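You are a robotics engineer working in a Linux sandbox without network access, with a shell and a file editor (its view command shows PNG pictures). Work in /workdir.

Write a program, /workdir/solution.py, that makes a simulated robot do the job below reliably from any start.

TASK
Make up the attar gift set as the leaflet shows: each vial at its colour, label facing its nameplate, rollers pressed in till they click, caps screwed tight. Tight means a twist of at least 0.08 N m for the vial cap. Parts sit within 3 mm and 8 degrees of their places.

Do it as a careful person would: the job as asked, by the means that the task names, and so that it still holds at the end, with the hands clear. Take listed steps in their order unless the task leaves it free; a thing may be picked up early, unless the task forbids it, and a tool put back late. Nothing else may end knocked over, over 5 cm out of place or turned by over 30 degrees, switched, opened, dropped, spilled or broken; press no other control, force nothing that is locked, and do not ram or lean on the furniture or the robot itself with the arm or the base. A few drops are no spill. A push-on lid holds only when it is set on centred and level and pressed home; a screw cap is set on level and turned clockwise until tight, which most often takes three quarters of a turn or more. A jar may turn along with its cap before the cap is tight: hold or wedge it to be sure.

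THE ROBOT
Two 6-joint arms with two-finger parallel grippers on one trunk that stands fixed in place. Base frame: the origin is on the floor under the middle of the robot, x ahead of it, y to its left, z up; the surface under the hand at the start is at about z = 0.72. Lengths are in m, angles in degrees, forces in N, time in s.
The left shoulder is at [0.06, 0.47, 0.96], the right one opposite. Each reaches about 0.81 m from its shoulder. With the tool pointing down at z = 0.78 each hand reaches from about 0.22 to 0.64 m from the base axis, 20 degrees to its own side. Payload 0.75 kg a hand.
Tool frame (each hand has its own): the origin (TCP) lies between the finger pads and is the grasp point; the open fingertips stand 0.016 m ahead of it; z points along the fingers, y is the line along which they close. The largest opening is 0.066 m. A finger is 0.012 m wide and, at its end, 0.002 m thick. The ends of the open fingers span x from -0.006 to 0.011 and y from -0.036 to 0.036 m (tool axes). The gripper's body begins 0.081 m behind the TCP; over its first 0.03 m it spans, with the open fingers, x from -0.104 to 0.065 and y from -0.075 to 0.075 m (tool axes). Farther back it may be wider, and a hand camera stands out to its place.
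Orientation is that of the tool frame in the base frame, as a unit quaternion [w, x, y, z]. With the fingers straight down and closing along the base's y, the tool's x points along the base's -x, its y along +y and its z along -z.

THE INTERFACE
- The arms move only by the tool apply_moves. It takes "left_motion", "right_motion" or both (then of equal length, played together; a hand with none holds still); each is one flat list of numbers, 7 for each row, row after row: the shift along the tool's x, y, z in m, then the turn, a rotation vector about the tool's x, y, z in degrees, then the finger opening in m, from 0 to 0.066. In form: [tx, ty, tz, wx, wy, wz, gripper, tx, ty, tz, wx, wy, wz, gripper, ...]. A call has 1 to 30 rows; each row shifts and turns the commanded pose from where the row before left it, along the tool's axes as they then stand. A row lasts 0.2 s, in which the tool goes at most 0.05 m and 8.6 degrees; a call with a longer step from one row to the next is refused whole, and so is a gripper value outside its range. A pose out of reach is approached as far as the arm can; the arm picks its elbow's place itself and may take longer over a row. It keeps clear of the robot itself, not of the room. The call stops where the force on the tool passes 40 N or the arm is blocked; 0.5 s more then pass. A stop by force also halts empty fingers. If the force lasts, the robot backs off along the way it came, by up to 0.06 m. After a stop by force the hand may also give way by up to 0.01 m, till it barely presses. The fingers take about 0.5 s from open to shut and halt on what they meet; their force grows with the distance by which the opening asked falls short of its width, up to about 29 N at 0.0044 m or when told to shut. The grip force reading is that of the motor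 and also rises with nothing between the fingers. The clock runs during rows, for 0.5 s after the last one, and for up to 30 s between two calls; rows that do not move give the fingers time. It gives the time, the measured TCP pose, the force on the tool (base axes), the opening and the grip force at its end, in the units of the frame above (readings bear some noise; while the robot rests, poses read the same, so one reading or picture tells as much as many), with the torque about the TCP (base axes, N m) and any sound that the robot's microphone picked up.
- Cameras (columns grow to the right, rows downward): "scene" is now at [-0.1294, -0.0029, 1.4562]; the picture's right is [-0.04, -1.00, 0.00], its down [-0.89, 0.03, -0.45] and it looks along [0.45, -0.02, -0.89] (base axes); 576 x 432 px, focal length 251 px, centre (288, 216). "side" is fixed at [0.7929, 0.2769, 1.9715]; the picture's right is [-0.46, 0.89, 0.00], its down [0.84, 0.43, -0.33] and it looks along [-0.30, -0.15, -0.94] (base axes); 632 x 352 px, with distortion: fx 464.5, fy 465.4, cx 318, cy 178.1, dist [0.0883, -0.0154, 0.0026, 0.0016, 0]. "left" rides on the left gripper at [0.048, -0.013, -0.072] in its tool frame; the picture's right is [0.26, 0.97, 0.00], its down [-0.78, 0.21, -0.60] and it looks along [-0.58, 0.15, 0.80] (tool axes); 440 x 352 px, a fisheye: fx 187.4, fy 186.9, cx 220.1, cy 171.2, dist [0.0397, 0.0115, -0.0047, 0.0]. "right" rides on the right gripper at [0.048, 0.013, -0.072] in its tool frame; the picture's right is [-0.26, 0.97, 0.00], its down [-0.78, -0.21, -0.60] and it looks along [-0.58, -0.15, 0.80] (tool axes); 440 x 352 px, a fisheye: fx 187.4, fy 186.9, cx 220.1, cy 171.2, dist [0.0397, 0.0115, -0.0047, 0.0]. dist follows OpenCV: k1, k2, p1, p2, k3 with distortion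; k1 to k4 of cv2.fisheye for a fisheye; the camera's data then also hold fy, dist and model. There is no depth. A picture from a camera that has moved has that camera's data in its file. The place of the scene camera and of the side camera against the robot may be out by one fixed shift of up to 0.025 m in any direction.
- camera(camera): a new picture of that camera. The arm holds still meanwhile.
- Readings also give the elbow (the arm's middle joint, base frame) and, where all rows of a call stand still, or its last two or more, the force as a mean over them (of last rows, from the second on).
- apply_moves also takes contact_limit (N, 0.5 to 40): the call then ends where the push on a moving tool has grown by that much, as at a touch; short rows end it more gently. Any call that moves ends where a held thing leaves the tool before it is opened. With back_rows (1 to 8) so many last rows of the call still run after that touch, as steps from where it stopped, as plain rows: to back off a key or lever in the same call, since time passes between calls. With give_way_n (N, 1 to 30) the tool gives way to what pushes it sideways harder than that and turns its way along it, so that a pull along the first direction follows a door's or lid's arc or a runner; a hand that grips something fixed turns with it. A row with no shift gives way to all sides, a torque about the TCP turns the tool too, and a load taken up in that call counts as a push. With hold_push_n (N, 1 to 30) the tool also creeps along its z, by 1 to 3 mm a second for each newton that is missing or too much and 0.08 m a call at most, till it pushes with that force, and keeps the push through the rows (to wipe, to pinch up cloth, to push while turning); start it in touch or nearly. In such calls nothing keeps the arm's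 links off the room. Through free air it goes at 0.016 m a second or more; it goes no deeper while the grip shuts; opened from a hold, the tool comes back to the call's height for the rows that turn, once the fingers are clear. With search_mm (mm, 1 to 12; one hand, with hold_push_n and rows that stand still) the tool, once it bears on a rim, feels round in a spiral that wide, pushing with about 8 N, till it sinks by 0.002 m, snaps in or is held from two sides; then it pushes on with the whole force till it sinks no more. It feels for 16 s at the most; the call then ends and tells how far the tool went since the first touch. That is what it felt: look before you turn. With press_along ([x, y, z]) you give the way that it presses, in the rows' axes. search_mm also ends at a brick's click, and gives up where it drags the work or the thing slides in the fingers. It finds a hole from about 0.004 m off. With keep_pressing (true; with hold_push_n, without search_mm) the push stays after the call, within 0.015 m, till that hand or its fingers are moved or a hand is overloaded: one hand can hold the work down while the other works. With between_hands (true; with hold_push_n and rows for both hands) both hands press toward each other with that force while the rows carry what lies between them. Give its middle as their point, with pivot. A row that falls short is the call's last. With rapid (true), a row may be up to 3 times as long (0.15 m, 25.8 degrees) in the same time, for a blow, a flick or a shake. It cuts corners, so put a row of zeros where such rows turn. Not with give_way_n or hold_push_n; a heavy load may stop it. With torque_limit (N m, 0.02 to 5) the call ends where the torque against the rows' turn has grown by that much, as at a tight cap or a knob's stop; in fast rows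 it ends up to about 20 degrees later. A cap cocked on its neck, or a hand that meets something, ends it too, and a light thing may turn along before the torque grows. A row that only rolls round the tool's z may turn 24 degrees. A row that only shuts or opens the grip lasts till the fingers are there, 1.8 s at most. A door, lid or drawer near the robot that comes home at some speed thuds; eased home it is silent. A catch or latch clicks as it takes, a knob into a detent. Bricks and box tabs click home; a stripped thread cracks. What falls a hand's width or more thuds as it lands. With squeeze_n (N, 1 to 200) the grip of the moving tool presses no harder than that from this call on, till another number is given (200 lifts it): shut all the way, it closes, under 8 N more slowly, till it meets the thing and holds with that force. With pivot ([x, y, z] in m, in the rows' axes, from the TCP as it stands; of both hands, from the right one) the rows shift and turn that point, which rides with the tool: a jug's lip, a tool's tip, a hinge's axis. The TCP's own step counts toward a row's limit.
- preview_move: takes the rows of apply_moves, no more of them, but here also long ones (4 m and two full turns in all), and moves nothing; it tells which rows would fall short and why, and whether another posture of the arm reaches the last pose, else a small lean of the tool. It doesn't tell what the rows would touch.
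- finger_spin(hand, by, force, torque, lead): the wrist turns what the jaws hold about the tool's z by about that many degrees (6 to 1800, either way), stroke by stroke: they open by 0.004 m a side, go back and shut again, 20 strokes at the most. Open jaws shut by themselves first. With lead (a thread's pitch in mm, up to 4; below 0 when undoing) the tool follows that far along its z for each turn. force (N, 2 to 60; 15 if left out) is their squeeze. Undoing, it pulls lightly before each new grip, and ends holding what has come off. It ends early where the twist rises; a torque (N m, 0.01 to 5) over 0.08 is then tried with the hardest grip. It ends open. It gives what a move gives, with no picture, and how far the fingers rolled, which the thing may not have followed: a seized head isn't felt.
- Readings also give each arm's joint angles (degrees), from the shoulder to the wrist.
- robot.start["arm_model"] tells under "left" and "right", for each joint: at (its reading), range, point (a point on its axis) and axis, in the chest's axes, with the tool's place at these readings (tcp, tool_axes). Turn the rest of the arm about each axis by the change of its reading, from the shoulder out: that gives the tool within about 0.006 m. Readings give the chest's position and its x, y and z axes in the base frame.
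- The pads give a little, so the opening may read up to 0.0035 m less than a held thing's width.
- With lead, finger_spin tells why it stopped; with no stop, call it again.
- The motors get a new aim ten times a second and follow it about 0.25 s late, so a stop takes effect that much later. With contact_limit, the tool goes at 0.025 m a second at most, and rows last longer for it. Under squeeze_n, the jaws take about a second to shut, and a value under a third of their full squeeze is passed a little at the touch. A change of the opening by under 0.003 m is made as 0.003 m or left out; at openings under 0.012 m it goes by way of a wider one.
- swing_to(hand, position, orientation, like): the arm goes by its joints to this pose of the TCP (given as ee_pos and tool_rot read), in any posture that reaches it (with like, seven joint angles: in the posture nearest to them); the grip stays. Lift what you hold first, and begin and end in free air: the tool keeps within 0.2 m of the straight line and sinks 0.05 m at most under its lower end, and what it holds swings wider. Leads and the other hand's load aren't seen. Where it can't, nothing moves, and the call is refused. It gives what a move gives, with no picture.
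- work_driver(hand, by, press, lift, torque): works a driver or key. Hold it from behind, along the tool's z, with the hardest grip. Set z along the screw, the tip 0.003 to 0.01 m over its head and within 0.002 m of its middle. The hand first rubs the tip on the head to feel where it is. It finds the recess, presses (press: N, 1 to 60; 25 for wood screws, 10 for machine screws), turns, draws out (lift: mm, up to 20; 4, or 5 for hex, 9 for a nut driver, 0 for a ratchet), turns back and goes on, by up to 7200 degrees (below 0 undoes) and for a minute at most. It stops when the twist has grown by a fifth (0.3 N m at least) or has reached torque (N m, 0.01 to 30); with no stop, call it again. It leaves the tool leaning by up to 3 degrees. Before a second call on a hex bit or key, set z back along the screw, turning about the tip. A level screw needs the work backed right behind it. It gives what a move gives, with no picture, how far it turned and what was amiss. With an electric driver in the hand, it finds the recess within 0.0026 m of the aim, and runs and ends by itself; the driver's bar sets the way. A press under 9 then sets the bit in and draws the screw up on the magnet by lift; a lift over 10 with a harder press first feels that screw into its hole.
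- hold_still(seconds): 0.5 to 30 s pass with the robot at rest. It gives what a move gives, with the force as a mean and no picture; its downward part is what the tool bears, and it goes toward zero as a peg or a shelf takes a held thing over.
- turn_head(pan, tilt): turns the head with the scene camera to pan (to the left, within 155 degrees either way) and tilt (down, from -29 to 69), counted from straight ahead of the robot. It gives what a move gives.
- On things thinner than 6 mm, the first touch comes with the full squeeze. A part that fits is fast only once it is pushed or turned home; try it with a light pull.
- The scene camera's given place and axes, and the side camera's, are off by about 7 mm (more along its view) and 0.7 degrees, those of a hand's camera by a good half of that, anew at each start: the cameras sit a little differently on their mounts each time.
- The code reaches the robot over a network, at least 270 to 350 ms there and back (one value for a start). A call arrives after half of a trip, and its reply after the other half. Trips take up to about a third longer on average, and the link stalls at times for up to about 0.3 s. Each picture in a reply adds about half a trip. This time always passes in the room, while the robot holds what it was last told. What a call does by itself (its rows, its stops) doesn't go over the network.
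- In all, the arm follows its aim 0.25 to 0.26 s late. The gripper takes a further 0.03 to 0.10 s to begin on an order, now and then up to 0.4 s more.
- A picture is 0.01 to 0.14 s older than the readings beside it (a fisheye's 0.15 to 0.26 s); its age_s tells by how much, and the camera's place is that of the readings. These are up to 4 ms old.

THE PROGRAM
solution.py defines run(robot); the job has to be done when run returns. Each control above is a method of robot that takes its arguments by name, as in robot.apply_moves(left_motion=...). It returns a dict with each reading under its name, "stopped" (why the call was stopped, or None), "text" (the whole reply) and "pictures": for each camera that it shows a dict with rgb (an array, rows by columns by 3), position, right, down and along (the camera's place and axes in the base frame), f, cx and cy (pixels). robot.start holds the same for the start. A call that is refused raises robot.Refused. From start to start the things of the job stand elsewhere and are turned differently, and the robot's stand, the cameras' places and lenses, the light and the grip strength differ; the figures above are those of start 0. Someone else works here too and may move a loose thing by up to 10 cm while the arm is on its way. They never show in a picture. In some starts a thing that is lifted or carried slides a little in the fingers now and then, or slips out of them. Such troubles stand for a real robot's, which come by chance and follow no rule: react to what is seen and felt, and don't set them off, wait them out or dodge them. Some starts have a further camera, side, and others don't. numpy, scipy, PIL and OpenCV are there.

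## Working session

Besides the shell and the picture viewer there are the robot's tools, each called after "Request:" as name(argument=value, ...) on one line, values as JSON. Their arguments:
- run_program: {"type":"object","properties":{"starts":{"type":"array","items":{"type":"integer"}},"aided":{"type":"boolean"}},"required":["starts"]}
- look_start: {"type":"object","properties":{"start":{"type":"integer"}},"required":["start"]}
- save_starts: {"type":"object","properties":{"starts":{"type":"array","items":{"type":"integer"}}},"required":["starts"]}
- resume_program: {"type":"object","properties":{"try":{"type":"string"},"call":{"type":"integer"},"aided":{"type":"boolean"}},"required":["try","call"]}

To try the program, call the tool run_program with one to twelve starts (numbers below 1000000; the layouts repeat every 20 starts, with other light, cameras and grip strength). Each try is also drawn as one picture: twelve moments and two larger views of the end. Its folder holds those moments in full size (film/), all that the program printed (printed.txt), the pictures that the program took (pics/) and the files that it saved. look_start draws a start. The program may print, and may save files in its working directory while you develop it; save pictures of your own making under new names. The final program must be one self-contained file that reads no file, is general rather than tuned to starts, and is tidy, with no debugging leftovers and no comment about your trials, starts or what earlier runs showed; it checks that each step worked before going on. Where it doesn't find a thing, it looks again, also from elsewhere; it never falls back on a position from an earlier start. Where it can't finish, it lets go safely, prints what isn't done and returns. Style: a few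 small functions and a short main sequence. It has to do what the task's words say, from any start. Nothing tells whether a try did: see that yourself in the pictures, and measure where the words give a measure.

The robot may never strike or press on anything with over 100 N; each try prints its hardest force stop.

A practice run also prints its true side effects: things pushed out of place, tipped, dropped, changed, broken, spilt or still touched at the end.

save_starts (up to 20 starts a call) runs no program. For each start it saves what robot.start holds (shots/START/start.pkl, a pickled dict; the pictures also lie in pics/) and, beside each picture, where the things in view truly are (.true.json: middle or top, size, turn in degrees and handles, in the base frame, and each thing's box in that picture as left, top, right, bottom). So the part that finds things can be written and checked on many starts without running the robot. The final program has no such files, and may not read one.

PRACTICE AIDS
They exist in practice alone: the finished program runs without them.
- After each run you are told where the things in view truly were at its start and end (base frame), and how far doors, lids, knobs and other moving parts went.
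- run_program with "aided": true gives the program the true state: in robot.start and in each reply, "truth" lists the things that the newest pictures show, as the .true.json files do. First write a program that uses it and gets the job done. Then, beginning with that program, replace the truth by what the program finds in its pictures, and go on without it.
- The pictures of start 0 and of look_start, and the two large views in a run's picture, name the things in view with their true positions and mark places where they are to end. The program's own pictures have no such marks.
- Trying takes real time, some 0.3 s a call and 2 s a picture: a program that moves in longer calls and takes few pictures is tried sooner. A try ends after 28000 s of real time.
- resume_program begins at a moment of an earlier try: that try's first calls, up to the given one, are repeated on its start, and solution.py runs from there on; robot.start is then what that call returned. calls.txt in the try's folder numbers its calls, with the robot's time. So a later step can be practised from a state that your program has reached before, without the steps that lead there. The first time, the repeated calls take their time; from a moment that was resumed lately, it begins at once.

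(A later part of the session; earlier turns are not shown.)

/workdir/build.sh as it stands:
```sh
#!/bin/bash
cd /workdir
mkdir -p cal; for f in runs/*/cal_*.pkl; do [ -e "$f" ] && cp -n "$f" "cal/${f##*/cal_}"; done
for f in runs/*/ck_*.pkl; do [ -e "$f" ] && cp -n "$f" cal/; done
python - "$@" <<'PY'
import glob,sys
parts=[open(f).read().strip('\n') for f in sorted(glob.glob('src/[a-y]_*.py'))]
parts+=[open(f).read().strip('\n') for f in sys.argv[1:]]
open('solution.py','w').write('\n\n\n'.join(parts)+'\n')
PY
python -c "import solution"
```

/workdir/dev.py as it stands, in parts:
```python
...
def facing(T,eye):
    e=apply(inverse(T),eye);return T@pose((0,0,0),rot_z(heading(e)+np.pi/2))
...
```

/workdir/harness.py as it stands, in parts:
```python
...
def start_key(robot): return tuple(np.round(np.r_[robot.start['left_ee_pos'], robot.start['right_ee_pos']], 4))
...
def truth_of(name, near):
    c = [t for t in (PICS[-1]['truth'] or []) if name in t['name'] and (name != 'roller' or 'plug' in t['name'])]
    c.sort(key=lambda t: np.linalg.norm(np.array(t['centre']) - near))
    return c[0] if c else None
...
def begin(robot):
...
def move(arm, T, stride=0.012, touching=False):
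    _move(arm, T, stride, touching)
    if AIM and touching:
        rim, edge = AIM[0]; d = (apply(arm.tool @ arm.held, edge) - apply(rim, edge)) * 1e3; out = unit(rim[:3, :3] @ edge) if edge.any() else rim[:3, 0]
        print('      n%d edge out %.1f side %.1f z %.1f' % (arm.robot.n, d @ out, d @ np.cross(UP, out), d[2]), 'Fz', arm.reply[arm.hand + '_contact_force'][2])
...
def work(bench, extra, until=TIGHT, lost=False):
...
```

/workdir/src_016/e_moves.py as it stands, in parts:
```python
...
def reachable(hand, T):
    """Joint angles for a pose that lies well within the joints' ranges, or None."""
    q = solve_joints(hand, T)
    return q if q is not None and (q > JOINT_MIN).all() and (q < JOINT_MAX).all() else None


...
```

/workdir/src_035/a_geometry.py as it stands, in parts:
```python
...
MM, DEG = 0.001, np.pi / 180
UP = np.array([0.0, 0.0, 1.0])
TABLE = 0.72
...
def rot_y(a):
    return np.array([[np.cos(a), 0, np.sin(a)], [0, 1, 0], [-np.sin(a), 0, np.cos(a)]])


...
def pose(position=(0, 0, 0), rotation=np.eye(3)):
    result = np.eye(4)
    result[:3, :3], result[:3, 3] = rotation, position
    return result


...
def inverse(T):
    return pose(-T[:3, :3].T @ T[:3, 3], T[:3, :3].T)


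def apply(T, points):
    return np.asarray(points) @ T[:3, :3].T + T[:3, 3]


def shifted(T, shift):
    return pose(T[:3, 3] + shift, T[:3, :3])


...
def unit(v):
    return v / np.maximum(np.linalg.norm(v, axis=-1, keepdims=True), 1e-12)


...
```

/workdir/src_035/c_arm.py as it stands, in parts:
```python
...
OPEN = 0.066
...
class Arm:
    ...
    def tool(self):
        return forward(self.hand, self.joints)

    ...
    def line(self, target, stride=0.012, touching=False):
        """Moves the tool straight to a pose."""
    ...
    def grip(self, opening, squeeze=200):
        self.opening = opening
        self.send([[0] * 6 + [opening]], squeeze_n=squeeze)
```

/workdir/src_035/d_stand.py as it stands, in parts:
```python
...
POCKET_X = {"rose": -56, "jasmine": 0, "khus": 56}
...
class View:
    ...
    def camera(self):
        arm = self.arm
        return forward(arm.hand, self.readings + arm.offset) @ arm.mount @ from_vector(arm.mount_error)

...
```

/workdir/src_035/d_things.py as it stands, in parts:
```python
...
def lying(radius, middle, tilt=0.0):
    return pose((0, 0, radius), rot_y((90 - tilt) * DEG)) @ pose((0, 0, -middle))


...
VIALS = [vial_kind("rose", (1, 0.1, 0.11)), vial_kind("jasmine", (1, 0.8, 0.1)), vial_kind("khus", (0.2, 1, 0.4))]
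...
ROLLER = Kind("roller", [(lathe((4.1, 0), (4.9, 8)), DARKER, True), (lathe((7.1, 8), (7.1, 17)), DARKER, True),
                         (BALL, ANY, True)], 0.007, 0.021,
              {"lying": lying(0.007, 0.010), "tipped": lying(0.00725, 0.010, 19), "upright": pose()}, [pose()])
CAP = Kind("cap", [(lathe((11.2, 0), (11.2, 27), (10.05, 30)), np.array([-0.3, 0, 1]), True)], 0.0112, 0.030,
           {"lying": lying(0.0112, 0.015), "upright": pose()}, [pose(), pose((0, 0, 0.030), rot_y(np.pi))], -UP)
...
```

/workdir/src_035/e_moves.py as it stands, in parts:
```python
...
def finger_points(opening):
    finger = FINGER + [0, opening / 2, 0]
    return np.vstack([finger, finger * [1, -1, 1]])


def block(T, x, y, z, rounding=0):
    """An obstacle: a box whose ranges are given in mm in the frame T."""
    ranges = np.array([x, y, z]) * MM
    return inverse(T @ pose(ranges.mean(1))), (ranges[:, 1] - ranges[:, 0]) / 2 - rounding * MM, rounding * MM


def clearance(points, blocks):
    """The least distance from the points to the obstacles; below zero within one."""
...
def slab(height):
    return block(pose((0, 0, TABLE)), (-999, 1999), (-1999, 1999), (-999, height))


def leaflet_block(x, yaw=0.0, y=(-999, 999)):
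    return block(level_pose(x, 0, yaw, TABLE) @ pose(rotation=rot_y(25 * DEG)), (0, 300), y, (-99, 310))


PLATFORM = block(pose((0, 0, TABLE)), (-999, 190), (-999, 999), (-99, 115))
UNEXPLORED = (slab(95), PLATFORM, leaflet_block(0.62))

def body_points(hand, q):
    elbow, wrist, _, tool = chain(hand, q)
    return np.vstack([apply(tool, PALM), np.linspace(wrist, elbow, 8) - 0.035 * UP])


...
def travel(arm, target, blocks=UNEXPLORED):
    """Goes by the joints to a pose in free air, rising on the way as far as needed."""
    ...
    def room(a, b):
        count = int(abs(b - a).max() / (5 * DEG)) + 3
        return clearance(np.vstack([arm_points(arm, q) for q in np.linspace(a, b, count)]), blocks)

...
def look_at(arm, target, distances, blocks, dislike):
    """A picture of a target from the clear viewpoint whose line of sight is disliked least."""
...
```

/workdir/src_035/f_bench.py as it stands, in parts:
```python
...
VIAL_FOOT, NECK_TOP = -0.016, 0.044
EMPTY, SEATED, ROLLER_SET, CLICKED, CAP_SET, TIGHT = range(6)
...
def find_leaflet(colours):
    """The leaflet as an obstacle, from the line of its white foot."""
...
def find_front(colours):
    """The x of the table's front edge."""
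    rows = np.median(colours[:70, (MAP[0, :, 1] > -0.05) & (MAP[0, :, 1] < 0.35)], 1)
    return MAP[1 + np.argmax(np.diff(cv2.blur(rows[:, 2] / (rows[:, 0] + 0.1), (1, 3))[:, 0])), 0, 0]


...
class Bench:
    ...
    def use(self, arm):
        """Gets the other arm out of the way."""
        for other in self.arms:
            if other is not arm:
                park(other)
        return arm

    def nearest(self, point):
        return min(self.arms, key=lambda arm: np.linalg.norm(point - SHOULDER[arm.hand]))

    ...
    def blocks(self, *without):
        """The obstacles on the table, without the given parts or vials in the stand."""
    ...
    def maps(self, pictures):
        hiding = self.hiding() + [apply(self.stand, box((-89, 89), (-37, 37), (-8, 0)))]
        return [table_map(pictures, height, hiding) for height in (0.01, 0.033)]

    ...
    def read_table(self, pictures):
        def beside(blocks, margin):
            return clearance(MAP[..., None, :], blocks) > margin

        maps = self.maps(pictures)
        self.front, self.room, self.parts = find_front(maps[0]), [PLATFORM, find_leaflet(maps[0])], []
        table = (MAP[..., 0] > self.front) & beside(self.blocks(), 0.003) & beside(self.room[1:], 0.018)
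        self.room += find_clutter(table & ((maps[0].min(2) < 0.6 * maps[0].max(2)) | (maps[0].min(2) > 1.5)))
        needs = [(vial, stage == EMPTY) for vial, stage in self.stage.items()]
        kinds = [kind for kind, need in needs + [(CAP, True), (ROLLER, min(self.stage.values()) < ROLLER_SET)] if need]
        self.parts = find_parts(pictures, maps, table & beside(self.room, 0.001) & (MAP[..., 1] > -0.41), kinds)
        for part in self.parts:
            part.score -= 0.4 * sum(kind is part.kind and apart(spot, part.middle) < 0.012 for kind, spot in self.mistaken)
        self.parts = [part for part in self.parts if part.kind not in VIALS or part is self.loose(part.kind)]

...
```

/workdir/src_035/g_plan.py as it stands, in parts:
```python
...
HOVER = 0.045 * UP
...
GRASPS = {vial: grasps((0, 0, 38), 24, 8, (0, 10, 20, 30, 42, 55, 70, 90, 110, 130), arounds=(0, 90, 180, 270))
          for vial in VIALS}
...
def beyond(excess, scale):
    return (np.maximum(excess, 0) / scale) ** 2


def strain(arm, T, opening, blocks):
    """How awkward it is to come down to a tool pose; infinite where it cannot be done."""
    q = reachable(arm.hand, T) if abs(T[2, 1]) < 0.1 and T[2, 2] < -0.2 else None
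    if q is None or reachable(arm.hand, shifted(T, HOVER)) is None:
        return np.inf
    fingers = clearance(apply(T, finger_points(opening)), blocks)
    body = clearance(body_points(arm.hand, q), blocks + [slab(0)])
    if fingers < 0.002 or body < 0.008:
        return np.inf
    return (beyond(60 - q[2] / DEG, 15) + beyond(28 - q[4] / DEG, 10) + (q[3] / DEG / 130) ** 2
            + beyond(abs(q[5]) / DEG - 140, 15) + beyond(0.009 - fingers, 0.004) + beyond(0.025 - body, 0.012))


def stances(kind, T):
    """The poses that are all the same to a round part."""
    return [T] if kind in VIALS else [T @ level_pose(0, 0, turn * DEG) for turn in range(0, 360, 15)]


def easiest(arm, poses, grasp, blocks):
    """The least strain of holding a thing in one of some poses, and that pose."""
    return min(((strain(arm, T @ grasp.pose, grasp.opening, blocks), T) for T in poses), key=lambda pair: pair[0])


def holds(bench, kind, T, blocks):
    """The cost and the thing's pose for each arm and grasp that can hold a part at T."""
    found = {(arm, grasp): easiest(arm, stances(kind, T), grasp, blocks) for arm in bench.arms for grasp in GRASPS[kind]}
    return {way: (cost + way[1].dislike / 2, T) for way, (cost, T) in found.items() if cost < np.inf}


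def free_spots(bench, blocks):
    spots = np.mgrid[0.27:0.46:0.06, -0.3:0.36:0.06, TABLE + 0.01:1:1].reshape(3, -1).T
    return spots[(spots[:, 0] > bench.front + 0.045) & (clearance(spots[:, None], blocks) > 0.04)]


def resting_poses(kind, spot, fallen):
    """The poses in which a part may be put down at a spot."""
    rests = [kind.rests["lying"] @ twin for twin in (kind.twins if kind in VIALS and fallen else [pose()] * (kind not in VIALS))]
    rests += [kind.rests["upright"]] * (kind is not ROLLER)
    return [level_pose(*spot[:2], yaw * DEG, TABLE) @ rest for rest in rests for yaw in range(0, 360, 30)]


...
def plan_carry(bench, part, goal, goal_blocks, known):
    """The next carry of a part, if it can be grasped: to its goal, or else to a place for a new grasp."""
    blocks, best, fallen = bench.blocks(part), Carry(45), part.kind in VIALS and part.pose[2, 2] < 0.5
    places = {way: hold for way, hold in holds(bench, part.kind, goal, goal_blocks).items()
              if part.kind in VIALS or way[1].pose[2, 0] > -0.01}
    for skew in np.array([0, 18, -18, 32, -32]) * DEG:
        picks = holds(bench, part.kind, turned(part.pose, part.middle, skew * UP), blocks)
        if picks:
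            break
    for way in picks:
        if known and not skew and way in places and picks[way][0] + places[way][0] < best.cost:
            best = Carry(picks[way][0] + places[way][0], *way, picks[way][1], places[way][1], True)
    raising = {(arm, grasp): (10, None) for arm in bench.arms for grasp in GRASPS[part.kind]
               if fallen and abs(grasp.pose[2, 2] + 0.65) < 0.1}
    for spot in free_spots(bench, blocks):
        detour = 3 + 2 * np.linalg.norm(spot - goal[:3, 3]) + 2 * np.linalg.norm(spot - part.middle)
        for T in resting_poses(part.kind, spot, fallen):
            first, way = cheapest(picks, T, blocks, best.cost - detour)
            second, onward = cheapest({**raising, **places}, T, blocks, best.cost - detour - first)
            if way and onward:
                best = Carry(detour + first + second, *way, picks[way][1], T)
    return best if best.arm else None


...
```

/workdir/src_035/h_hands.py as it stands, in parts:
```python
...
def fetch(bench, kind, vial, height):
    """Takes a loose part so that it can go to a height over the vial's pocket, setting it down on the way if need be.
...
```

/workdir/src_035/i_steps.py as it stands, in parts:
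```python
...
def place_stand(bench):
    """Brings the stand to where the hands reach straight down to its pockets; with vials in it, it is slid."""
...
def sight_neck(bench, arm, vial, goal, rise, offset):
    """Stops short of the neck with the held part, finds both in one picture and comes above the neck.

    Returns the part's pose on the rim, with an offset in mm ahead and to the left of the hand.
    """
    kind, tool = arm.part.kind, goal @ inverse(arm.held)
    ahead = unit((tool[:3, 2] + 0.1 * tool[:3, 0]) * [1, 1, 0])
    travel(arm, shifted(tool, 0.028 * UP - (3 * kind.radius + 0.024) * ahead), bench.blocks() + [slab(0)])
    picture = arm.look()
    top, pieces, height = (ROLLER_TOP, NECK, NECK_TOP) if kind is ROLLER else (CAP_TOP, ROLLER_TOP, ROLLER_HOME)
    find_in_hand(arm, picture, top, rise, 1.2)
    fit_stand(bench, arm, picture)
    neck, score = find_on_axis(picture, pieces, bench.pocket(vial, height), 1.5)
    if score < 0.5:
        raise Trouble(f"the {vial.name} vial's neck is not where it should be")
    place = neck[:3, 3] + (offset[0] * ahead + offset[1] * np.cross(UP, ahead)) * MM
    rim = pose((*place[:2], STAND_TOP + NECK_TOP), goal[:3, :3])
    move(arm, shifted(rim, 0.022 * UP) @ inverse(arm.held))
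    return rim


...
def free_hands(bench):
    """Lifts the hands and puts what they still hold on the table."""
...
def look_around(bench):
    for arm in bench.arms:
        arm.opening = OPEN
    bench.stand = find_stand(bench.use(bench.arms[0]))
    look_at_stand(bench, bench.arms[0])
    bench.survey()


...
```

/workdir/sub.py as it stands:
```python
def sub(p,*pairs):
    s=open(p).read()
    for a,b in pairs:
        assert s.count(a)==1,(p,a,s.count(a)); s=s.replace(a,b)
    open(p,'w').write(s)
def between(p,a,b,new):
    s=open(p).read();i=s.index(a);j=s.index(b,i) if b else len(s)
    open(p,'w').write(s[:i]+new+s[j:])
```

```bash
cd /workdir && export OMP_NUM_THREADS=1 && cat > e1.py <<'E'
from sub import *
sub('src/e_moves.py',('''PLATFORM = block(pose((0, 0, TABLE)), (-999, 190), (-999, 999), (-99, 115))
UNEXPLORED = (slab(95), PLATFORM, leaflet_block(0.62))''','''ROBOT = [block(pose((0, 0, TABLE)), (-999, 190), (-999, 999), (-99, 115)), block(pose(), (-130, 135), (-120, 120), (0, 1600))]
UNEXPLORED = (slab(95), *ROBOT, leaflet_block(0.62))'''))
sub('src/f_bench.py',('''find_front(maps[0]), [PLATFORM, find_leaflet(maps[0])], []''','''find_front(maps[0]), ROBOT + [find_leaflet(maps[0])], []'''),
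 ('beside(self.room[1:], 0.018)','beside(self.room[-1:], 0.018)'))
sub('src/d_things.py',('''{"lying": lying(0.007, 0.010), "tipped": lying(0.00725, 0.010, 19), "upright": pose()}, [pose()])''',
'''{"lying": lying(0.007, 0.010), "on its stem": lying(0.00725, 0.010, 19),
               "on its ball": lying(0.0097, 0.010, -41), "upright": pose()}, [pose()])'''))
between('src/g_plan.py','def strain(','def stances(','''def facing(T):
    """The level direction in which a tool points; for one that points straight down, toward its camera."""
    return unit((T[:3, 2] + 0.1 * T[:3, 0]) * [1, 1, 0])


def strain(arm, T, opening, blocks, back=0.0, slant=0.1):
    """How awkward it is to come down to a tool pose, maybe from so far back; infinite where it cannot be done."""
    q = reachable(arm.hand, T) if abs(T[2, 1]) < slant and T[2, 2] < -0.2 else None
    above = None if q is None else reachable(arm.hand, shifted(T, HOVER - back * facing(T)))
    if above is None:
        return np.inf
    fingers = clearance(apply(T, finger_points(opening)), blocks)
    body = min(clearance(body_points(arm.hand, joints), blocks + [slab(0)]) for joints in (q, above)[:1 + bool(back)])
    if fingers < 0.002 or body < 0.008:
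        return np.inf
    return (beyond(60 - q[2] / DEG, 15) + beyond(28 - q[4] / DEG, 10) + (q[3] / DEG / 130) ** 2
            + beyond(abs(q[5]) / DEG - 140, 15) + beyond(0.009 - fingers, 0.004) + beyond(0.025 - body, 0.012))


''')
between('src/g_plan.py','def easiest(','def free_spots(','''def holds(bench, kind, T, blocks, back=0.0):
    """The cost and the thing's pose for each arm and grasp that can hold a part at T."""
    poses, slant = stances(kind, T), 0.3 if kind in VIALS else 0.1
    found = {(arm, grasp): min(((strain(arm, stance @ grasp.pose, grasp.opening, blocks, back, slant), stance)
                                for stance in poses), key=lambda pair: pair[0])
             for arm in bench.arms for grasp in GRASPS[kind]}
    return {way: (cost + way[1].dislike / 2, T) for way, (cost, T) in found.items() if cost < np.inf}


''')
sub('src/g_plan.py',('holds(bench, part.kind, goal, goal_blocks).items()','holds(bench, part.kind, goal, goal_blocks, 0.055 * (part.kind not in VIALS)).items()'))
sub('src/i_steps.py',('''    kind, tool = arm.part.kind, goal @ inverse(arm.held)
    ahead = unit((tool[:3, 2] + 0.1 * tool[:3, 0]) * [1, 1, 0])
    travel(arm, shifted(tool, 0.028 * UP - (3 * kind.radius + 0.024) * ahead), bench.blocks() + [slab(0)])
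''','''    kind, tool = arm.part.kind, shifted(goal, 0.028 * UP) @ inverse(arm.held)
    ahead, eye = facing(tool), apply(tool, arm.mount[:3, 3]) - goal[:3, 3]
    brim = kind.radius * ahead + (0.024 + kind.length) * UP
    hidden = (eye + (brim - eye) * eye[2] / (eye - brim)[2]) @ ahead
    travel(arm, shifted(tool, -max(3 * kind.radius + 0.024, hidden + 0.01) * ahead), bench.blocks() + [slab(0)])
'''))
E
python e1.py; grep -n "PLATFORM\|easiest\|facing" src/*.py harness.py | cut -c1-140; cat sub.py; cat t47.py | head -30
```

```text
src/d_things.py:96:    facing = unit(sight) @ T[:3, :3] @ kind.mark_side
src/d_things.py:97:    if facing < 0.34 or np.linalg.norm(sight) > 0.23 or picture.sample(picture.free, patch).min() < 0.99:
src/d_things.py:104:    return np.clip(2 * np.log(np.median(abs(lines)) / (0.053 * facing) + 0.01), -1, 1)
src/g_plan.py:38:def facing(T):
src/g_plan.py:46:    above = None if q is None else reachable(arm.hand, shifted(T, HOVER - back * facing(T)))
src/i_steps.py:75:    ahead, eye = facing(tool), apply(tool, arm.mount[:3, 3]) - goal[:3, 3]
def sub(p,*pairs):
    s=open(p).read()
    for a,b in pairs:
        assert s.count(a)==1,(p,a,s.count(a)); s=s.replace(a,b)
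    open(p,'w').write(s)
def between(p,a,b,new):
    s=open(p).read();i=s.index(a);j=s.index(b,i) if b else len(s)
    open(p,'w').write(s[:i]+new+s[j:])
from sv import *
import time,sys
class Rb: start=pickle.load(open('shots/0/start.pkl','rb'))
def bench_of(s):
    name=f'v/bench_{s}.pkl'
    B=Bench(Rb)
    if not os.path.exists(name):
        P,stand,TT=survey_set(s);B.stand=stand;B.read_table([p['pic'] for p in P]);B.parts=[p for p in B.parts if p.score>1.15]
        c=plan_stand(B)
        pickle.dump((c.end if c else B.stand,B.room,B.front,[(p.kind.name,p.pose,p.score) for p in B.parts]),open(name,'wb'))
    B.stand,B.room,B.front,parts=pickle.load(open(name,'rb'));B.parts=[Part(KIND[k],T,s) for k,T,s in parts]
    return B
def desc(c):
    g=c.grasp.pose;return '%s%s%d/%.0f'%(c.arm.hand[0],'' if c.final else '*E' if abs(g[2,1])>.5 else '*',round(np.arccos(np.clip(-g[2,2],-1,1))/DEG),c.cost)
def solve(B,p,v):
    o=[];h=-.003 if p.kind in VIALS else NECK_TOP-.004
    for _ in range(7):
        c=plan_carry(B,p,B.pocket(v,h),B.blocks(p,v),True)
        if c is None:
            try: shift,arm,a,b=plan_sweep(B,p)
            except Trouble: return o+['FAIL']
            o.append('S%s%d'%(arm.hand[0],np.linalg.norm(shift)*1e3));p.pose=shifted(p.pose,shift);continue
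        o.append(desc(c))
        if c.final: return o
        p.pose=c.end
    return o+['LOOP']
def place(B,kind,rng,mode):
    while 1:
        rest=kind.rests['lying']@kind.twins[rng.integers(len(kind.twins))]
        T=level_pose(rng.uniform(B.front+.03,.66),rng.uniform(-.33,.4),rng.uniform(0,6.28),TABLE)@rest
```

```bash
cd /workdir && export OMP_NUM_THREADS=1 && sed -i 's/def facing(T):/def pointing(T):/; s/back \* facing(T)/back * pointing(T)/' src/g_plan.py && sed -i 's/= facing(tool)/= pointing(tool)/' src/i_steps.py && cat > exp.py <<'E'
def over_stand(self):
    arm, middle, pictures = self.use(self.nearest(self.stand[:3, 3])), self.stand[:3, 3], []
    blocks = self.blocks() + [slab(0), block(self.stand, (-95, 95), (-45, 45), (0, 62))]
    arm.opening = OPEN
    for x, y in ((0, 0), (0, -1), (1, 0), (0, 1), (-1, 0)):
        wanted = unit(self.stand[:3, :3] @ (x, y, 1.5))
        pictures.append(look_at(arm, middle, (0.17, 0.2), blocks, lambda sight: -5 * sight @ wanted))
    return pictures
def drop_test(bench, kind, vial, rng):
    arm, goal = fetch(bench, kind, vial, -0.003 if kind in VIALS else NECK_TOP - 0.004)
    blocks = bench.blocks()
    for k in range(3000):
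        if kind in VIALS:
            xy = np.array([POCKET_X[vial.name], 0]) + rng.normal(0, 7, 2) if k == 0 and rng.random() < .6 else rng.uniform(-1, 1, 2) * [90, 40]
            T = bench.stand @ pose((*(xy * MM), rng.uniform(.015, .04)), rot_y(rng.normal(0, .12)))
        else:
            spot = apply(bench.stand, (*(rng.uniform(-1, 1, 2) * [82, 28] * MM), 0)); c = resting_poses(kind, spot, False)
            T = shifted(c[rng.integers(len(c))], (0.024 + rng.uniform(0.002, .004 + k * 2e-5)) * UP)
            if clearance(apply(T, kind.hull), blocks) < 0.001: continue
        if strain(arm, T @ inverse(arm.held), arm.gap + .01, blocks, slant=.3) < 25: break
    tool = T @ inverse(arm.held); travel(arm, shifted(tool, HOVER + 0.03 * UP * (kind not in VIALS)), blocks + [slab(0), block(bench.stand, (-95, 95), (-45, 45), (0, 62))]); move(arm, tool)
    arm.grip(arm.gap + .01); arm.robot.hold_still(seconds=1.5); arm.part = None; arm.line(shifted(tool, .07 * UP))
    over_stand(bench); t = truth_of(kind.name, T[:3, 3])
    print('DROP n%d' % arm.robot.n, kind.name, t and (apply(inverse(bench.stand), t['centre']) * 1e3, t['tilt']))
def main(robot):
    bench, extra = begin(robot); rng = np.random.default_rng(int(abs(sum(start_key(robot))) * 1e4))
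    if MODE == 'vials':
        place_stand(bench); jobs = [(v, v) for v in VIALS]
    else:
        work(bench, extra, SEATED); jobs = [(k, v) for v in VIALS for k in (ROLLER, CAP)]
    for kind, vial in jobs:
        try: drop_test(bench, kind, vial, rng)
        except Trouble as e: print('TROUBLE', e); free_hands(bench); look_around(bench)
    print('END')
MODE = 'vials'
E
./build.sh harness.py exp.py
```

```text
(no output)
```

Request:
run_program(starts=[20,21,22,23,24,26,27,33,35,36], aided=true)

```text
start 20: the program ran to its end; ended at 305 s after 141 calls; force stops 0; side effects: none; picture: runs/036_start20/film.png
truly, at the start (base frame, m): attar gift stand middle [0.485, 0.002, 0.732], turned 151.0 degrees; rose attar vial middle [0.527, -0.17, 0.75], turned 90.0 degrees; jasmine attar vial middle [0.567, -0.125, 0.75], turned 30.0 degrees; khus attar vial middle [0.291, -0.125, 0.75], turned -87.0 degrees; roller plug middle [0.428, 0.217, 0.727], turned -162.0 degrees; vial cap middle [0.281, 0.079, 0.731], turned 138.0 degrees; roller plug middle [0.479, 0.336, 0.727], turned -47.0 degrees; vial cap middle [0.38, 0.214, 0.731], turned 80.0 degrees; roller plug middle [0.3, 0.26, 0.727], turned -111.0 degrees; vial cap middle [0.446, 0.422, 0.731], turned -178.0 degrees; leaflet middle [0.751, 0.118, 0.853], turned -94.0 degrees
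truly, at the end (base frame, m): attar gift stand middle [0.339, -0.044, 0.732], turned -178.0 degrees; rose attar vial middle [0.48, -0.017, 0.732], turned 51.0 degrees; jasmine attar vial middle [0.322, -0.046, 0.774], turned -154.0 degrees; khus attar vial middle [0.195, -0.088, 0.058], turned 173.0 degrees; roller plug middle [0.428, 0.217, 0.727], turned -162.0 degrees; vial cap middle [0.281, 0.079, 0.731], turned 138.0 degrees; vial cap middle [0.38, 0.214, 0.731], turned 80.0 degrees; roller plug middle [0.3, 0.26, 0.727], turned -111.0 degrees; vial cap middle [0.446, 0.422, 0.731], turned -178.0 degrees; leaflet middle [0.751, 0.118, 0.853], turned -94.0 degrees
y([ 145.38,   40.18, -686.  ]), 90)
END

start 21: the program ran to its end; ended at 325 s after 148 calls; force stops 0; side effects: none; picture: runs/036_start21/film.png
truly, at the start (base frame, m): attar gift stand middle [0.475, 0.044, 0.732], turned -45.0 degrees; rose attar vial middle [0.51, -0.096, 0.75], turned -142.0 degrees; jasmine attar vial middle [0.462, -0.224, 0.75], turned -19.0 degrees; khus attar vial middle [0.478, -0.174, 0.75], turned 129.0 degrees; roller plug middle [0.6, 0.071, 0.727], turned -115.0 degrees; vial cap middle [0.272, 0.041, 0.731], turned 58.0 degrees; roller plug middle [0.572, 0.205, 0.727], turned -78.0 degrees; vial cap middle [0.306, 0.203, 0.731], turned 168.0 degrees; roller plug middle [0.372, 0.171, 0.727], turned 130.0 degrees; vial cap middle [0.368, 0.337, 0.731], turned 107.0 degrees; leaflet middle [0.742, -0.054, 0.853], turned -94.0 degrees
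truly, at the end (base frame, m): attar gift stand middle [0.345, -0.043, 0.732], turned 0.0 degrees; rose attar vial middle [0.368, -0.055, 0.756], turned 37.0 degrees; jasmine attar vial middle [0.363, -0.027, 0.774], turned -1.0 degrees; khus attar vial middle [0.453, -0.003, 0.743], turned -180.0 degrees; roller plug middle [0.6, 0.071, 0.727], turned -115.0 degrees; vial cap middle [0.272, 0.041, 0.731], turned 58.0 degrees; roller plug middle [0.572, 0.205, 0.727], turned -78.0 degrees; vial cap middle [0.306, 0.203, 0.731], turned 168.0 degrees; roller plug middle [0.372, 0.171, 0.727], turned 130.0 degrees; vial cap middle [0.368, 0.337, 0.731], turned 107.0 degrees; leaflet middle [0.742, -0.054, 0.853], turned -94.0 degrees
ray([113.55,  41.74,  -1.  ]), 122)
END

start 22: the program ran to its end; ended at 70 s after 32 calls; force stops 0; side effects: none; picture: runs/036_start22/film.png
truly, at the start (base frame, m): attar gift stand middle [0.515, -0.023, 0.732], turned 20.0 degrees; rose attar vial middle [0.613, -0.146, 0.75], turned -65.0 degrees; jasmine attar vial middle [0.541, -0.142, 0.75], turned -63.0 degrees; khus attar vial middle [0.334, -0.106, 0.75], turned 146.0 degrees; roller plug middle [0.33, -0.003, 0.727], turned 86.0 degrees; vial cap middle [0.38, 0.089, 0.731], turned -49.0 degrees; roller plug middle [0.515, 0.103, 0.727], turned 74.0 degrees; vial cap middle [0.412, 0.213, 0.731], turned -153.0 degrees; roller plug middle [0.494, 0.246, 0.727], turned 146.0 degrees; vial cap middle [0.37, 0.142, 0.731], turned 70.0 degrees; leaflet middle [0.784, 0.14, 0.853], turned -84.0 degrees
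truly, at the end (base frame, m): attar gift stand middle [0.586, 0.046, 0.732], turned 20.0 degrees; rose attar vial middle [0.613, -0.146, 0.75], turned -65.0 degrees; jasmine attar vial middle [0.541, -0.142, 0.75], turned -63.0 degrees; khus attar vial middle [0.334, -0.106, 0.75], turned 146.0 degrees; roller plug middle [0.33, -0.003, 0.727], turned 86.0 degrees; vial cap middle [0.38, 0.089, 0.731], turned -49.0 degrees; roller plug middle [0.515, 0.103, 0.727], turned 74.0 degrees; vial cap middle [0.412, 0.213, 0.731], turned -153.0 degrees; roller plug middle [0.494, 0.246, 0.727], turned 146.0 degrees; vial cap middle [0.37, 0.142, 0.731], turned 70.0 degrees; leaflet middle [0.784, 0.14, 0.853], turned -84.0 degrees; new dial middle [0.54, -0.49, 0.727], turned -90.0 degrees
ble: the stand is not where it was seen

start 23: the program ran to its end; ended at 299 s after 148 calls; force stops 0; side effects: none; picture: runs/036_start23/film.png
truly, at the start (base frame, m): attar gift stand middle [0.47, 0.029, 0.732], turned 16.0 degrees; rose attar vial middle [0.435, -0.089, 0.75], turned -83.0 degrees; jasmine attar vial middle [0.495, -0.102, 0.75], turned 66.0 degrees; khus attar vial middle [0.416, -0.166, 0.75], turned -28.0 degrees; roller plug middle [0.455, 0.365, 0.727], turned -12.0 degrees; vial cap middle [0.326, 0.075, 0.731], turned -139.0 degrees; roller plug middle [0.467, 0.265, 0.727], turned 133.0 degrees; vial cap middle [0.4, 0.196, 0.731], turned 109.0 degrees; roller plug middle [0.348, 0.274, 0.727], turned 137.0 degrees; vial cap middle [0.327, 0.204, 0.731], turned 90.0 degrees
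truly, at the end (base frame, m): attar gift stand middle [0.344, -0.012, 0.732], turned 46.0 degrees; rose attar vial middle [0.33, -0.049, 0.774], turned 45.0 degrees; jasmine attar vial middle [0.386, 0.019, 0.756], turned 172.0 degrees; khus attar vial middle [0.395, 0.025, 0.798], turned 46.0 degrees; roller plug middle [0.455, 0.365, 0.727], turned -12.0 degrees; vial cap middle [0.326, 0.075, 0.731], turned -139.0 degrees; roller plug middle [0.467, 0.265, 0.727], turned 133.0 degrees; vial cap middle [0.4, 0.196, 0.731], turned 109.0 degrees; roller plug middle [0.348, 0.274, 0.727], turned 137.0 degrees; vial cap middle [0.327, 0.204, 0.731], turned 90.0 degrees
array([ 66.48, -12.19,  54.  ]), 0)
END

start 24: the program ran to its end; ended at 327 s after 144 calls; force stops 0; side effects: attar khus roller on the floor; picture: runs/036_start24/film.png
truly, at the start (base frame, m): attar gift stand middle [0.418, 0.071, 0.732], turned 106.0 degrees; rose attar vial middle [0.495, -0.154, 0.75], turned -127.0 degrees; jasmine attar vial middle [0.521, -0.227, 0.75], turned -134.0 degrees; khus attar vial middle [0.426, -0.205, 0.75], turned -69.0 degrees; roller plug middle [0.613, 0.187, 0.727], turned 75.0 degrees; vial cap middle [0.56, 0.116, 0.731], turned -116.0 degrees; roller plug middle [0.579, 0.233, 0.727], turned 65.0 degrees; vial cap middle [0.288, 0.205, 0.731], turned -103.0 degrees; roller plug middle [0.266, 0.145, 0.727], turned 78.0 degrees; vial cap middle [0.379, 0.225, 0.731], turned -125.0 degrees; leaflet middle [0.756, 0.051, 0.853], turned -93.0 degrees
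truly, at the end (base frame, m): attar gift stand middle [0.337, -0.001, 0.732], turned 121.0 degrees; rose attar vial middle [0.334, 0.051, 0.774], turned 178.0 degrees; jasmine attar vial middle [0.312, 0.024, 0.756], turned -111.0 degrees; khus attar vial middle [0.256, 0.148, 0.732], turned -176.0 degrees; roller plug middle [0.613, 0.187, 0.727], turned 75.0 degrees; vial cap middle [0.56, 0.116, 0.731], turned -116.0 degrees; vial cap middle [0.288, 0.205, 0.731], turned -103.0 degrees; vial cap middle [0.379, 0.225, 0.731], turned -125.0 degrees; new dial middle [0.49, -0.49, 0.727], turned -90.0 degrees; knurled dome nut middle [0.42, -0.74, 0.784], turned -90.0 degrees; minute hand middle [0.44, -0.74, 0.774], turned -90.0 degrees; hour hand middle [0.432, -0.74, 0.765], turned -90.0 degrees; knurled ring nut middle [0.42, -0.74, 0.757], turned -90.0 degrees; stained dial middle [0.42, -0.74, 0.757], turned -90.0 degrees; onyx clock case middle [0.414, -0.74, 0.752], turned -90.0 degrees; leaflet middle [0.756, 0.051, 0.853], turned -93.0 degrees
rray([168.98,  -6.29, -12.  ]), 90)
END

start 26: the program ran to its end; ended at 270 s after 131 calls; force stops 0; side effects: none; picture: runs/036_start26/film.png
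truly, at the start (base frame, m): attar gift stand middle [0.504, -0.091, 0.732], turned -27.0 degrees; rose attar vial middle [0.519, -0.312, 0.75], turned -47.0 degrees; jasmine attar vial middle [0.589, -0.197, 0.75], turned 29.0 degrees; khus attar vial middle [0.305, -0.122, 0.75], turned -130.0 degrees; roller plug middle [0.336, 0.087, 0.727], turned -84.0 degrees; vial cap middle [0.341, 0.142, 0.731], turned -57.0 degrees; roller plug middle [0.385, 0.208, 0.727], turned -104.0 degrees; vial cap middle [0.415, 0.153, 0.731], turned 71.0 degrees; roller plug middle [0.544, 0.008, 0.727], turned 31.0 degrees; vial cap middle [0.422, 0.278, 0.731], turned 176.0 degrees; new dial middle [0.49, -0.49, 0.727], turned -90.0 degrees; leaflet middle [0.749, -0.07, 0.853], turned -99.0 degrees
truly, at the end (base frame, m): attar gift stand middle [0.351, -0.026, 0.732], turned -26.0 degrees; rose attar vial middle [0.246, 0.053, 0.732], turned 106.0 degrees; jasmine attar vial middle [0.473, -0.081, 0.732], turned -114.0 degrees; khus attar vial middle [0.398, -0.037, 0.774], turned -26.0 degrees; roller plug middle [0.336, 0.087, 0.727], turned -84.0 degrees; vial cap middle [0.341, 0.142, 0.731], turned -57.0 degrees; roller plug middle [0.385, 0.208, 0.727], turned -104.0 degrees; vial cap middle [0.415, 0.153, 0.731], turned 71.0 degrees; roller plug middle [0.544, 0.008, 0.727], turned 31.0 degrees; vial cap middle [0.422, 0.278, 0.731], turned 176.0 degrees; leaflet middle [0.749, -0.07, 0.853], turned -99.0 degrees
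s (array([41.27, 10.89, 30.  ]), 0)
END

start 27: the program ran to its end; ended at 303 s after 149 calls; force stops 0; side effects: none; picture: runs/036_start27/film.png
truly, at the start (base frame, m): attar gift stand middle [0.403, -0.008, 0.732], turned -180.0 degrees; rose attar vial middle [0.477, -0.293, 0.75], turned 173.0 degrees; jasmine attar vial middle [0.384, -0.173, 0.75], turned -121.0 degrees; khus attar vial middle [0.26, -0.127, 0.75], turned -56.0 degrees; vial cap middle [0.321, 0.139, 0.731], turned 136.0 degrees; roller plug middle [0.602, 0.213, 0.727], turned -107.0 degrees; vial cap middle [0.357, 0.078, 0.731], turned -29.0 degrees; roller plug middle [0.282, -0.001, 0.727], turned -122.0 degrees; vial cap middle [0.342, 0.284, 0.731], turned -42.0 degrees; leaflet middle [0.75, 0.073, 0.853], turned -96.0 degrees
truly, at the end (base frame, m): attar gift stand middle [0.387, -0.064, 0.732], turned 151.0 degrees; rose attar vial middle [0.444, -0.079, 0.758], turned 151.0 degrees; jasmine attar vial middle [0.388, -0.1, 0.756], turned -154.0 degrees; khus attar vial middle [0.363, -0.035, 0.756], turned 99.0 degrees; roller plug middle [0.517, 0.098, 0.727], turned 145.0 degrees; vial cap middle [0.321, 0.139, 0.731], turned 136.0 degrees; roller plug middle [0.602, 0.213, 0.727], turned -107.0 degrees; vial cap middle [0.357, 0.078, 0.731], turned -29.0 degrees; roller plug middle [0.282, -0.001, 0.727], turned -122.0 degrees; vial cap middle [0.342, 0.284, 0.731], turned -42.0 degrees; leaflet middle [0.75, 0.073, 0.853], turned -96.0 degrees; new dial middle [0.49, -0.49, 0.727], turned -90.0 degrees
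rray([ 31.57, -10.95,  12.  ]), 90)
END

start 33: the program ran to its end; ended at 319 s after 163 calls; force stops 0; side effects: none; picture: runs/036_start33/film.png
truly, at the start (base frame, m): attar gift stand middle [0.413, -0.001, 0.732], turned -167.0 degrees; rose attar vial middle [0.359, -0.269, 0.75], turned 7.0 degrees; jasmine attar vial middle [0.545, -0.209, 0.75], turned 0.0 degrees; khus attar vial middle [0.35, -0.098, 0.75], turned -162.0 degrees; roller plug middle [0.433, 0.116, 0.727], turned 94.0 degrees; vial cap middle [0.383, 0.106, 0.731], turned -161.0 degrees; roller plug middle [0.321, 0.169, 0.727], turned 69.0 degrees; vial cap middle [0.275, 0.068, 0.731], turned -84.0 degrees; roller plug middle [0.392, 0.365, 0.727], turned 28.0 degrees; vial cap middle [0.325, 0.275, 0.731], turned 131.0 degrees
truly, at the end (base frame, m): attar gift stand middle [0.385, -0.026, 0.732], turned 148.0 degrees; rose attar vial middle [0.459, -0.06, 0.756], turned -6.0 degrees; jasmine attar vial middle [0.382, -0.027, 0.756], turned 174.0 degrees; khus attar vial middle [0.363, 0.083, 0.732], turned 163.0 degrees; roller plug middle [0.433, 0.116, 0.727], turned 94.0 degrees; vial cap middle [0.405, 0.375, 0.732], turned 89.0 degrees; roller plug middle [0.321, 0.169, 0.727], turned 69.0 degrees; vial cap middle [0.275, 0.068, 0.731], turned -84.0 degrees; roller plug middle [0.379, 0.391, 0.727], turned -62.0 degrees; vial cap middle [0.325, 0.275, 0.731], turned 131.0 degrees; leaflet middle [0.724, -0.072, 0.853], turned -89.0 degrees
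rray([ 79.41, -82.81, -12.  ]), 90)
END

start 35: the program ran to its end; ended at 91 s after 44 calls; force stops 0; side effects: none; picture: runs/036_start35/film.png
truly, at the start (base frame, m): attar gift stand middle [0.435, -0.016, 0.732], turned -107.0 degrees; rose attar vial middle [0.406, -0.178, 0.75], turned 78.0 degrees; jasmine attar vial middle [0.567, -0.165, 0.75], turned 180.0 degrees; khus attar vial middle [0.343, -0.15, 0.75], turned -39.0 degrees; roller plug middle [0.572, -0.038, 0.727], turned -50.0 degrees; vial cap middle [0.374, 0.176, 0.731], turned -53.0 degrees; roller plug middle [0.537, 0.164, 0.727], turned 57.0 degrees; vial cap middle [0.372, 0.346, 0.731], turned -3.0 degrees; roller plug middle [0.561, 0.089, 0.727], turned 19.0 degrees; vial cap middle [0.465, 0.327, 0.731], turned -81.0 degrees; leaflet middle [0.743, 0.021, 0.853], turned -87.0 degrees
truly, at the end (base frame, m): attar gift stand middle [0.432, -0.022, 0.732], turned -106.0 degrees; rose attar vial middle [0.406, -0.178, 0.75], turned 78.0 degrees; jasmine attar vial middle [0.567, -0.165, 0.75], turned 180.0 degrees; khus attar vial middle [0.343, -0.15, 0.75], turned -39.0 degrees; roller plug middle [0.572, -0.038, 0.727], turned -50.0 degrees; vial cap middle [0.374, 0.176, 0.731], turned -53.0 degrees; roller plug middle [0.537, 0.164, 0.727], turned 57.0 degrees; vial cap middle [0.372, 0.346, 0.731], turned -3.0 degrees; roller plug middle [0.561, 0.089, 0.727], turned 19.0 degrees; vial cap middle [0.465, 0.327, 0.731], turned -81.0 degrees; leaflet middle [0.743, 0.021, 0.853], turned -87.0 degrees; new dial middle [0.54, -0.44, 0.727], turned -90.0 degrees
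e hand was stopped or lost what it held

start 36: the program ran to its end; ended at 363 s after 167 calls; force stops 0; side effects: none; picture: runs/036_start36/film.png
truly, at the start (base frame, m): attar gift stand middle [0.447, 0.012, 0.732], turned -91.0 degrees; rose attar vial middle [0.481, -0.28, 0.75], turned -7.0 degrees; jasmine attar vial middle [0.558, -0.109, 0.75], turned -43.0 degrees; khus attar vial middle [0.431, -0.141, 0.75], turned 34.0 degrees; roller plug middle [0.37, -0.059, 0.727], turned 133.0 degrees; vial cap middle [0.338, 0.062, 0.731], turned 37.0 degrees; roller plug middle [0.606, 0.377, 0.727], turned 158.0 degrees; vial cap middle [0.421, 0.152, 0.731], turned 148.0 degrees; roller plug middle [0.524, 0.056, 0.727], turned 137.0 degrees; vial cap middle [0.436, 0.306, 0.731], turned 31.0 degrees; leaflet middle [0.717, 0.007, 0.853], turned -89.0 degrees
truly, at the end (base frame, m): attar gift stand middle [0.299, -0.076, 0.732], turned -92.0 degrees; rose attar vial middle [0.301, -0.006, 0.758], turned -92.0 degrees; jasmine attar vial middle [0.299, -0.076, 0.758], turned -92.0 degrees; khus attar vial middle [0.322, -0.133, 0.756], turned -95.0 degrees; roller plug middle [0.37, -0.059, 0.727], turned 133.0 degrees; vial cap middle [0.338, 0.062, 0.731], turned 37.0 degrees; roller plug middle [0.606, 0.377, 0.727], turned 158.0 degrees; vial cap middle [0.421, 0.152, 0.731], turned 148.0 degrees; roller plug middle [0.524, 0.056, 0.727], turned 137.0 degrees; vial cap middle [0.436, 0.306, 0.731], turned 31.0 degrees; leaflet middle [0.717, 0.007, 0.853], turned -89.0 degrees
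 (array([56.34, 26.83, 12.  ]), 90)
END
```

```bash
cd /workdir && export OMP_NUM_THREADS=1 && grep -a -h "^DROP\|TROUBLE\|Trouble:" runs/036_*/out.txt | sed 's/array//; s/  */ /g' | cut -c1-90 | paste - - ; sed -i "s/^MODE = 'vials'/MODE = 'small'/" exp.py && ./build.sh harness.py exp.py
```

```text
DROP n80 rose (([-141.96, -20.69, -12. ]), 90)	DROP n109 jasmine (([16.97, 2.7 , 30. ]), 0)
DROP n141 khus (([ 145.38, 40.18, -686. ]), 90)	DROP n84 rose (([26.91, -9.18, 12. ]), 90)
DROP n116 jasmine (([23.26, 18.86, 30. ]), 0)	DROP n148 khus (([113.55, 41.74, -1. ]), 122)
<run_path>.Trouble: the stand is not where it was seen	DROP n90 rose (([-31.95, -15.76, 30. ]), 0)
DROP n120 jasmine (([55.25, -9.04, 12. ]), 90)	DROP n148 khus (([ 66.48, -12.19, 54. ]), 0)
DROP n78 rose (([ 45.14, -20.3 , 30. ]), 0)	DROP n109 jasmine (([32.35, 12.28, 12. ]), 90)
DROP n144 khus (([168.98, -6.29, -12. ]), 90)	DROP n74 rose (([-135.01, 22.31, -12. ]), 90)
DROP n101 jasmine (([128.06, 5.62, -12. ]), 90)	DROP n131 khus (([41.27, 10.89, 30. ]), 0)
DROP n87 rose (([-59.26, -10.9 , 14. ]), 63)	DROP n119 jasmine (([-17.68, 36.39, 12. ]), 90)
DROP n149 khus (([ 31.57, -10.95, 12. ]), 90)	DROP n90 rose (([-79.79, -14.95, 12. ]), 90)
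DROP n126 jasmine (([ 3.25, -1.2 , 12. ]), 90)	DROP n163 khus (([ 79.41, -82.81, -12. ]), 90)
<run_path>.Trouble: the hand was stopped or lost what it held	DROP n96 rose (([-70.16, 3.01, 14. ]), 63)
DROP n129 jasmine (([-0.13, 2.56, 14. ]), 0)	DROP n167 khus (([56.34, 26.83, 12. ]), 90)
```

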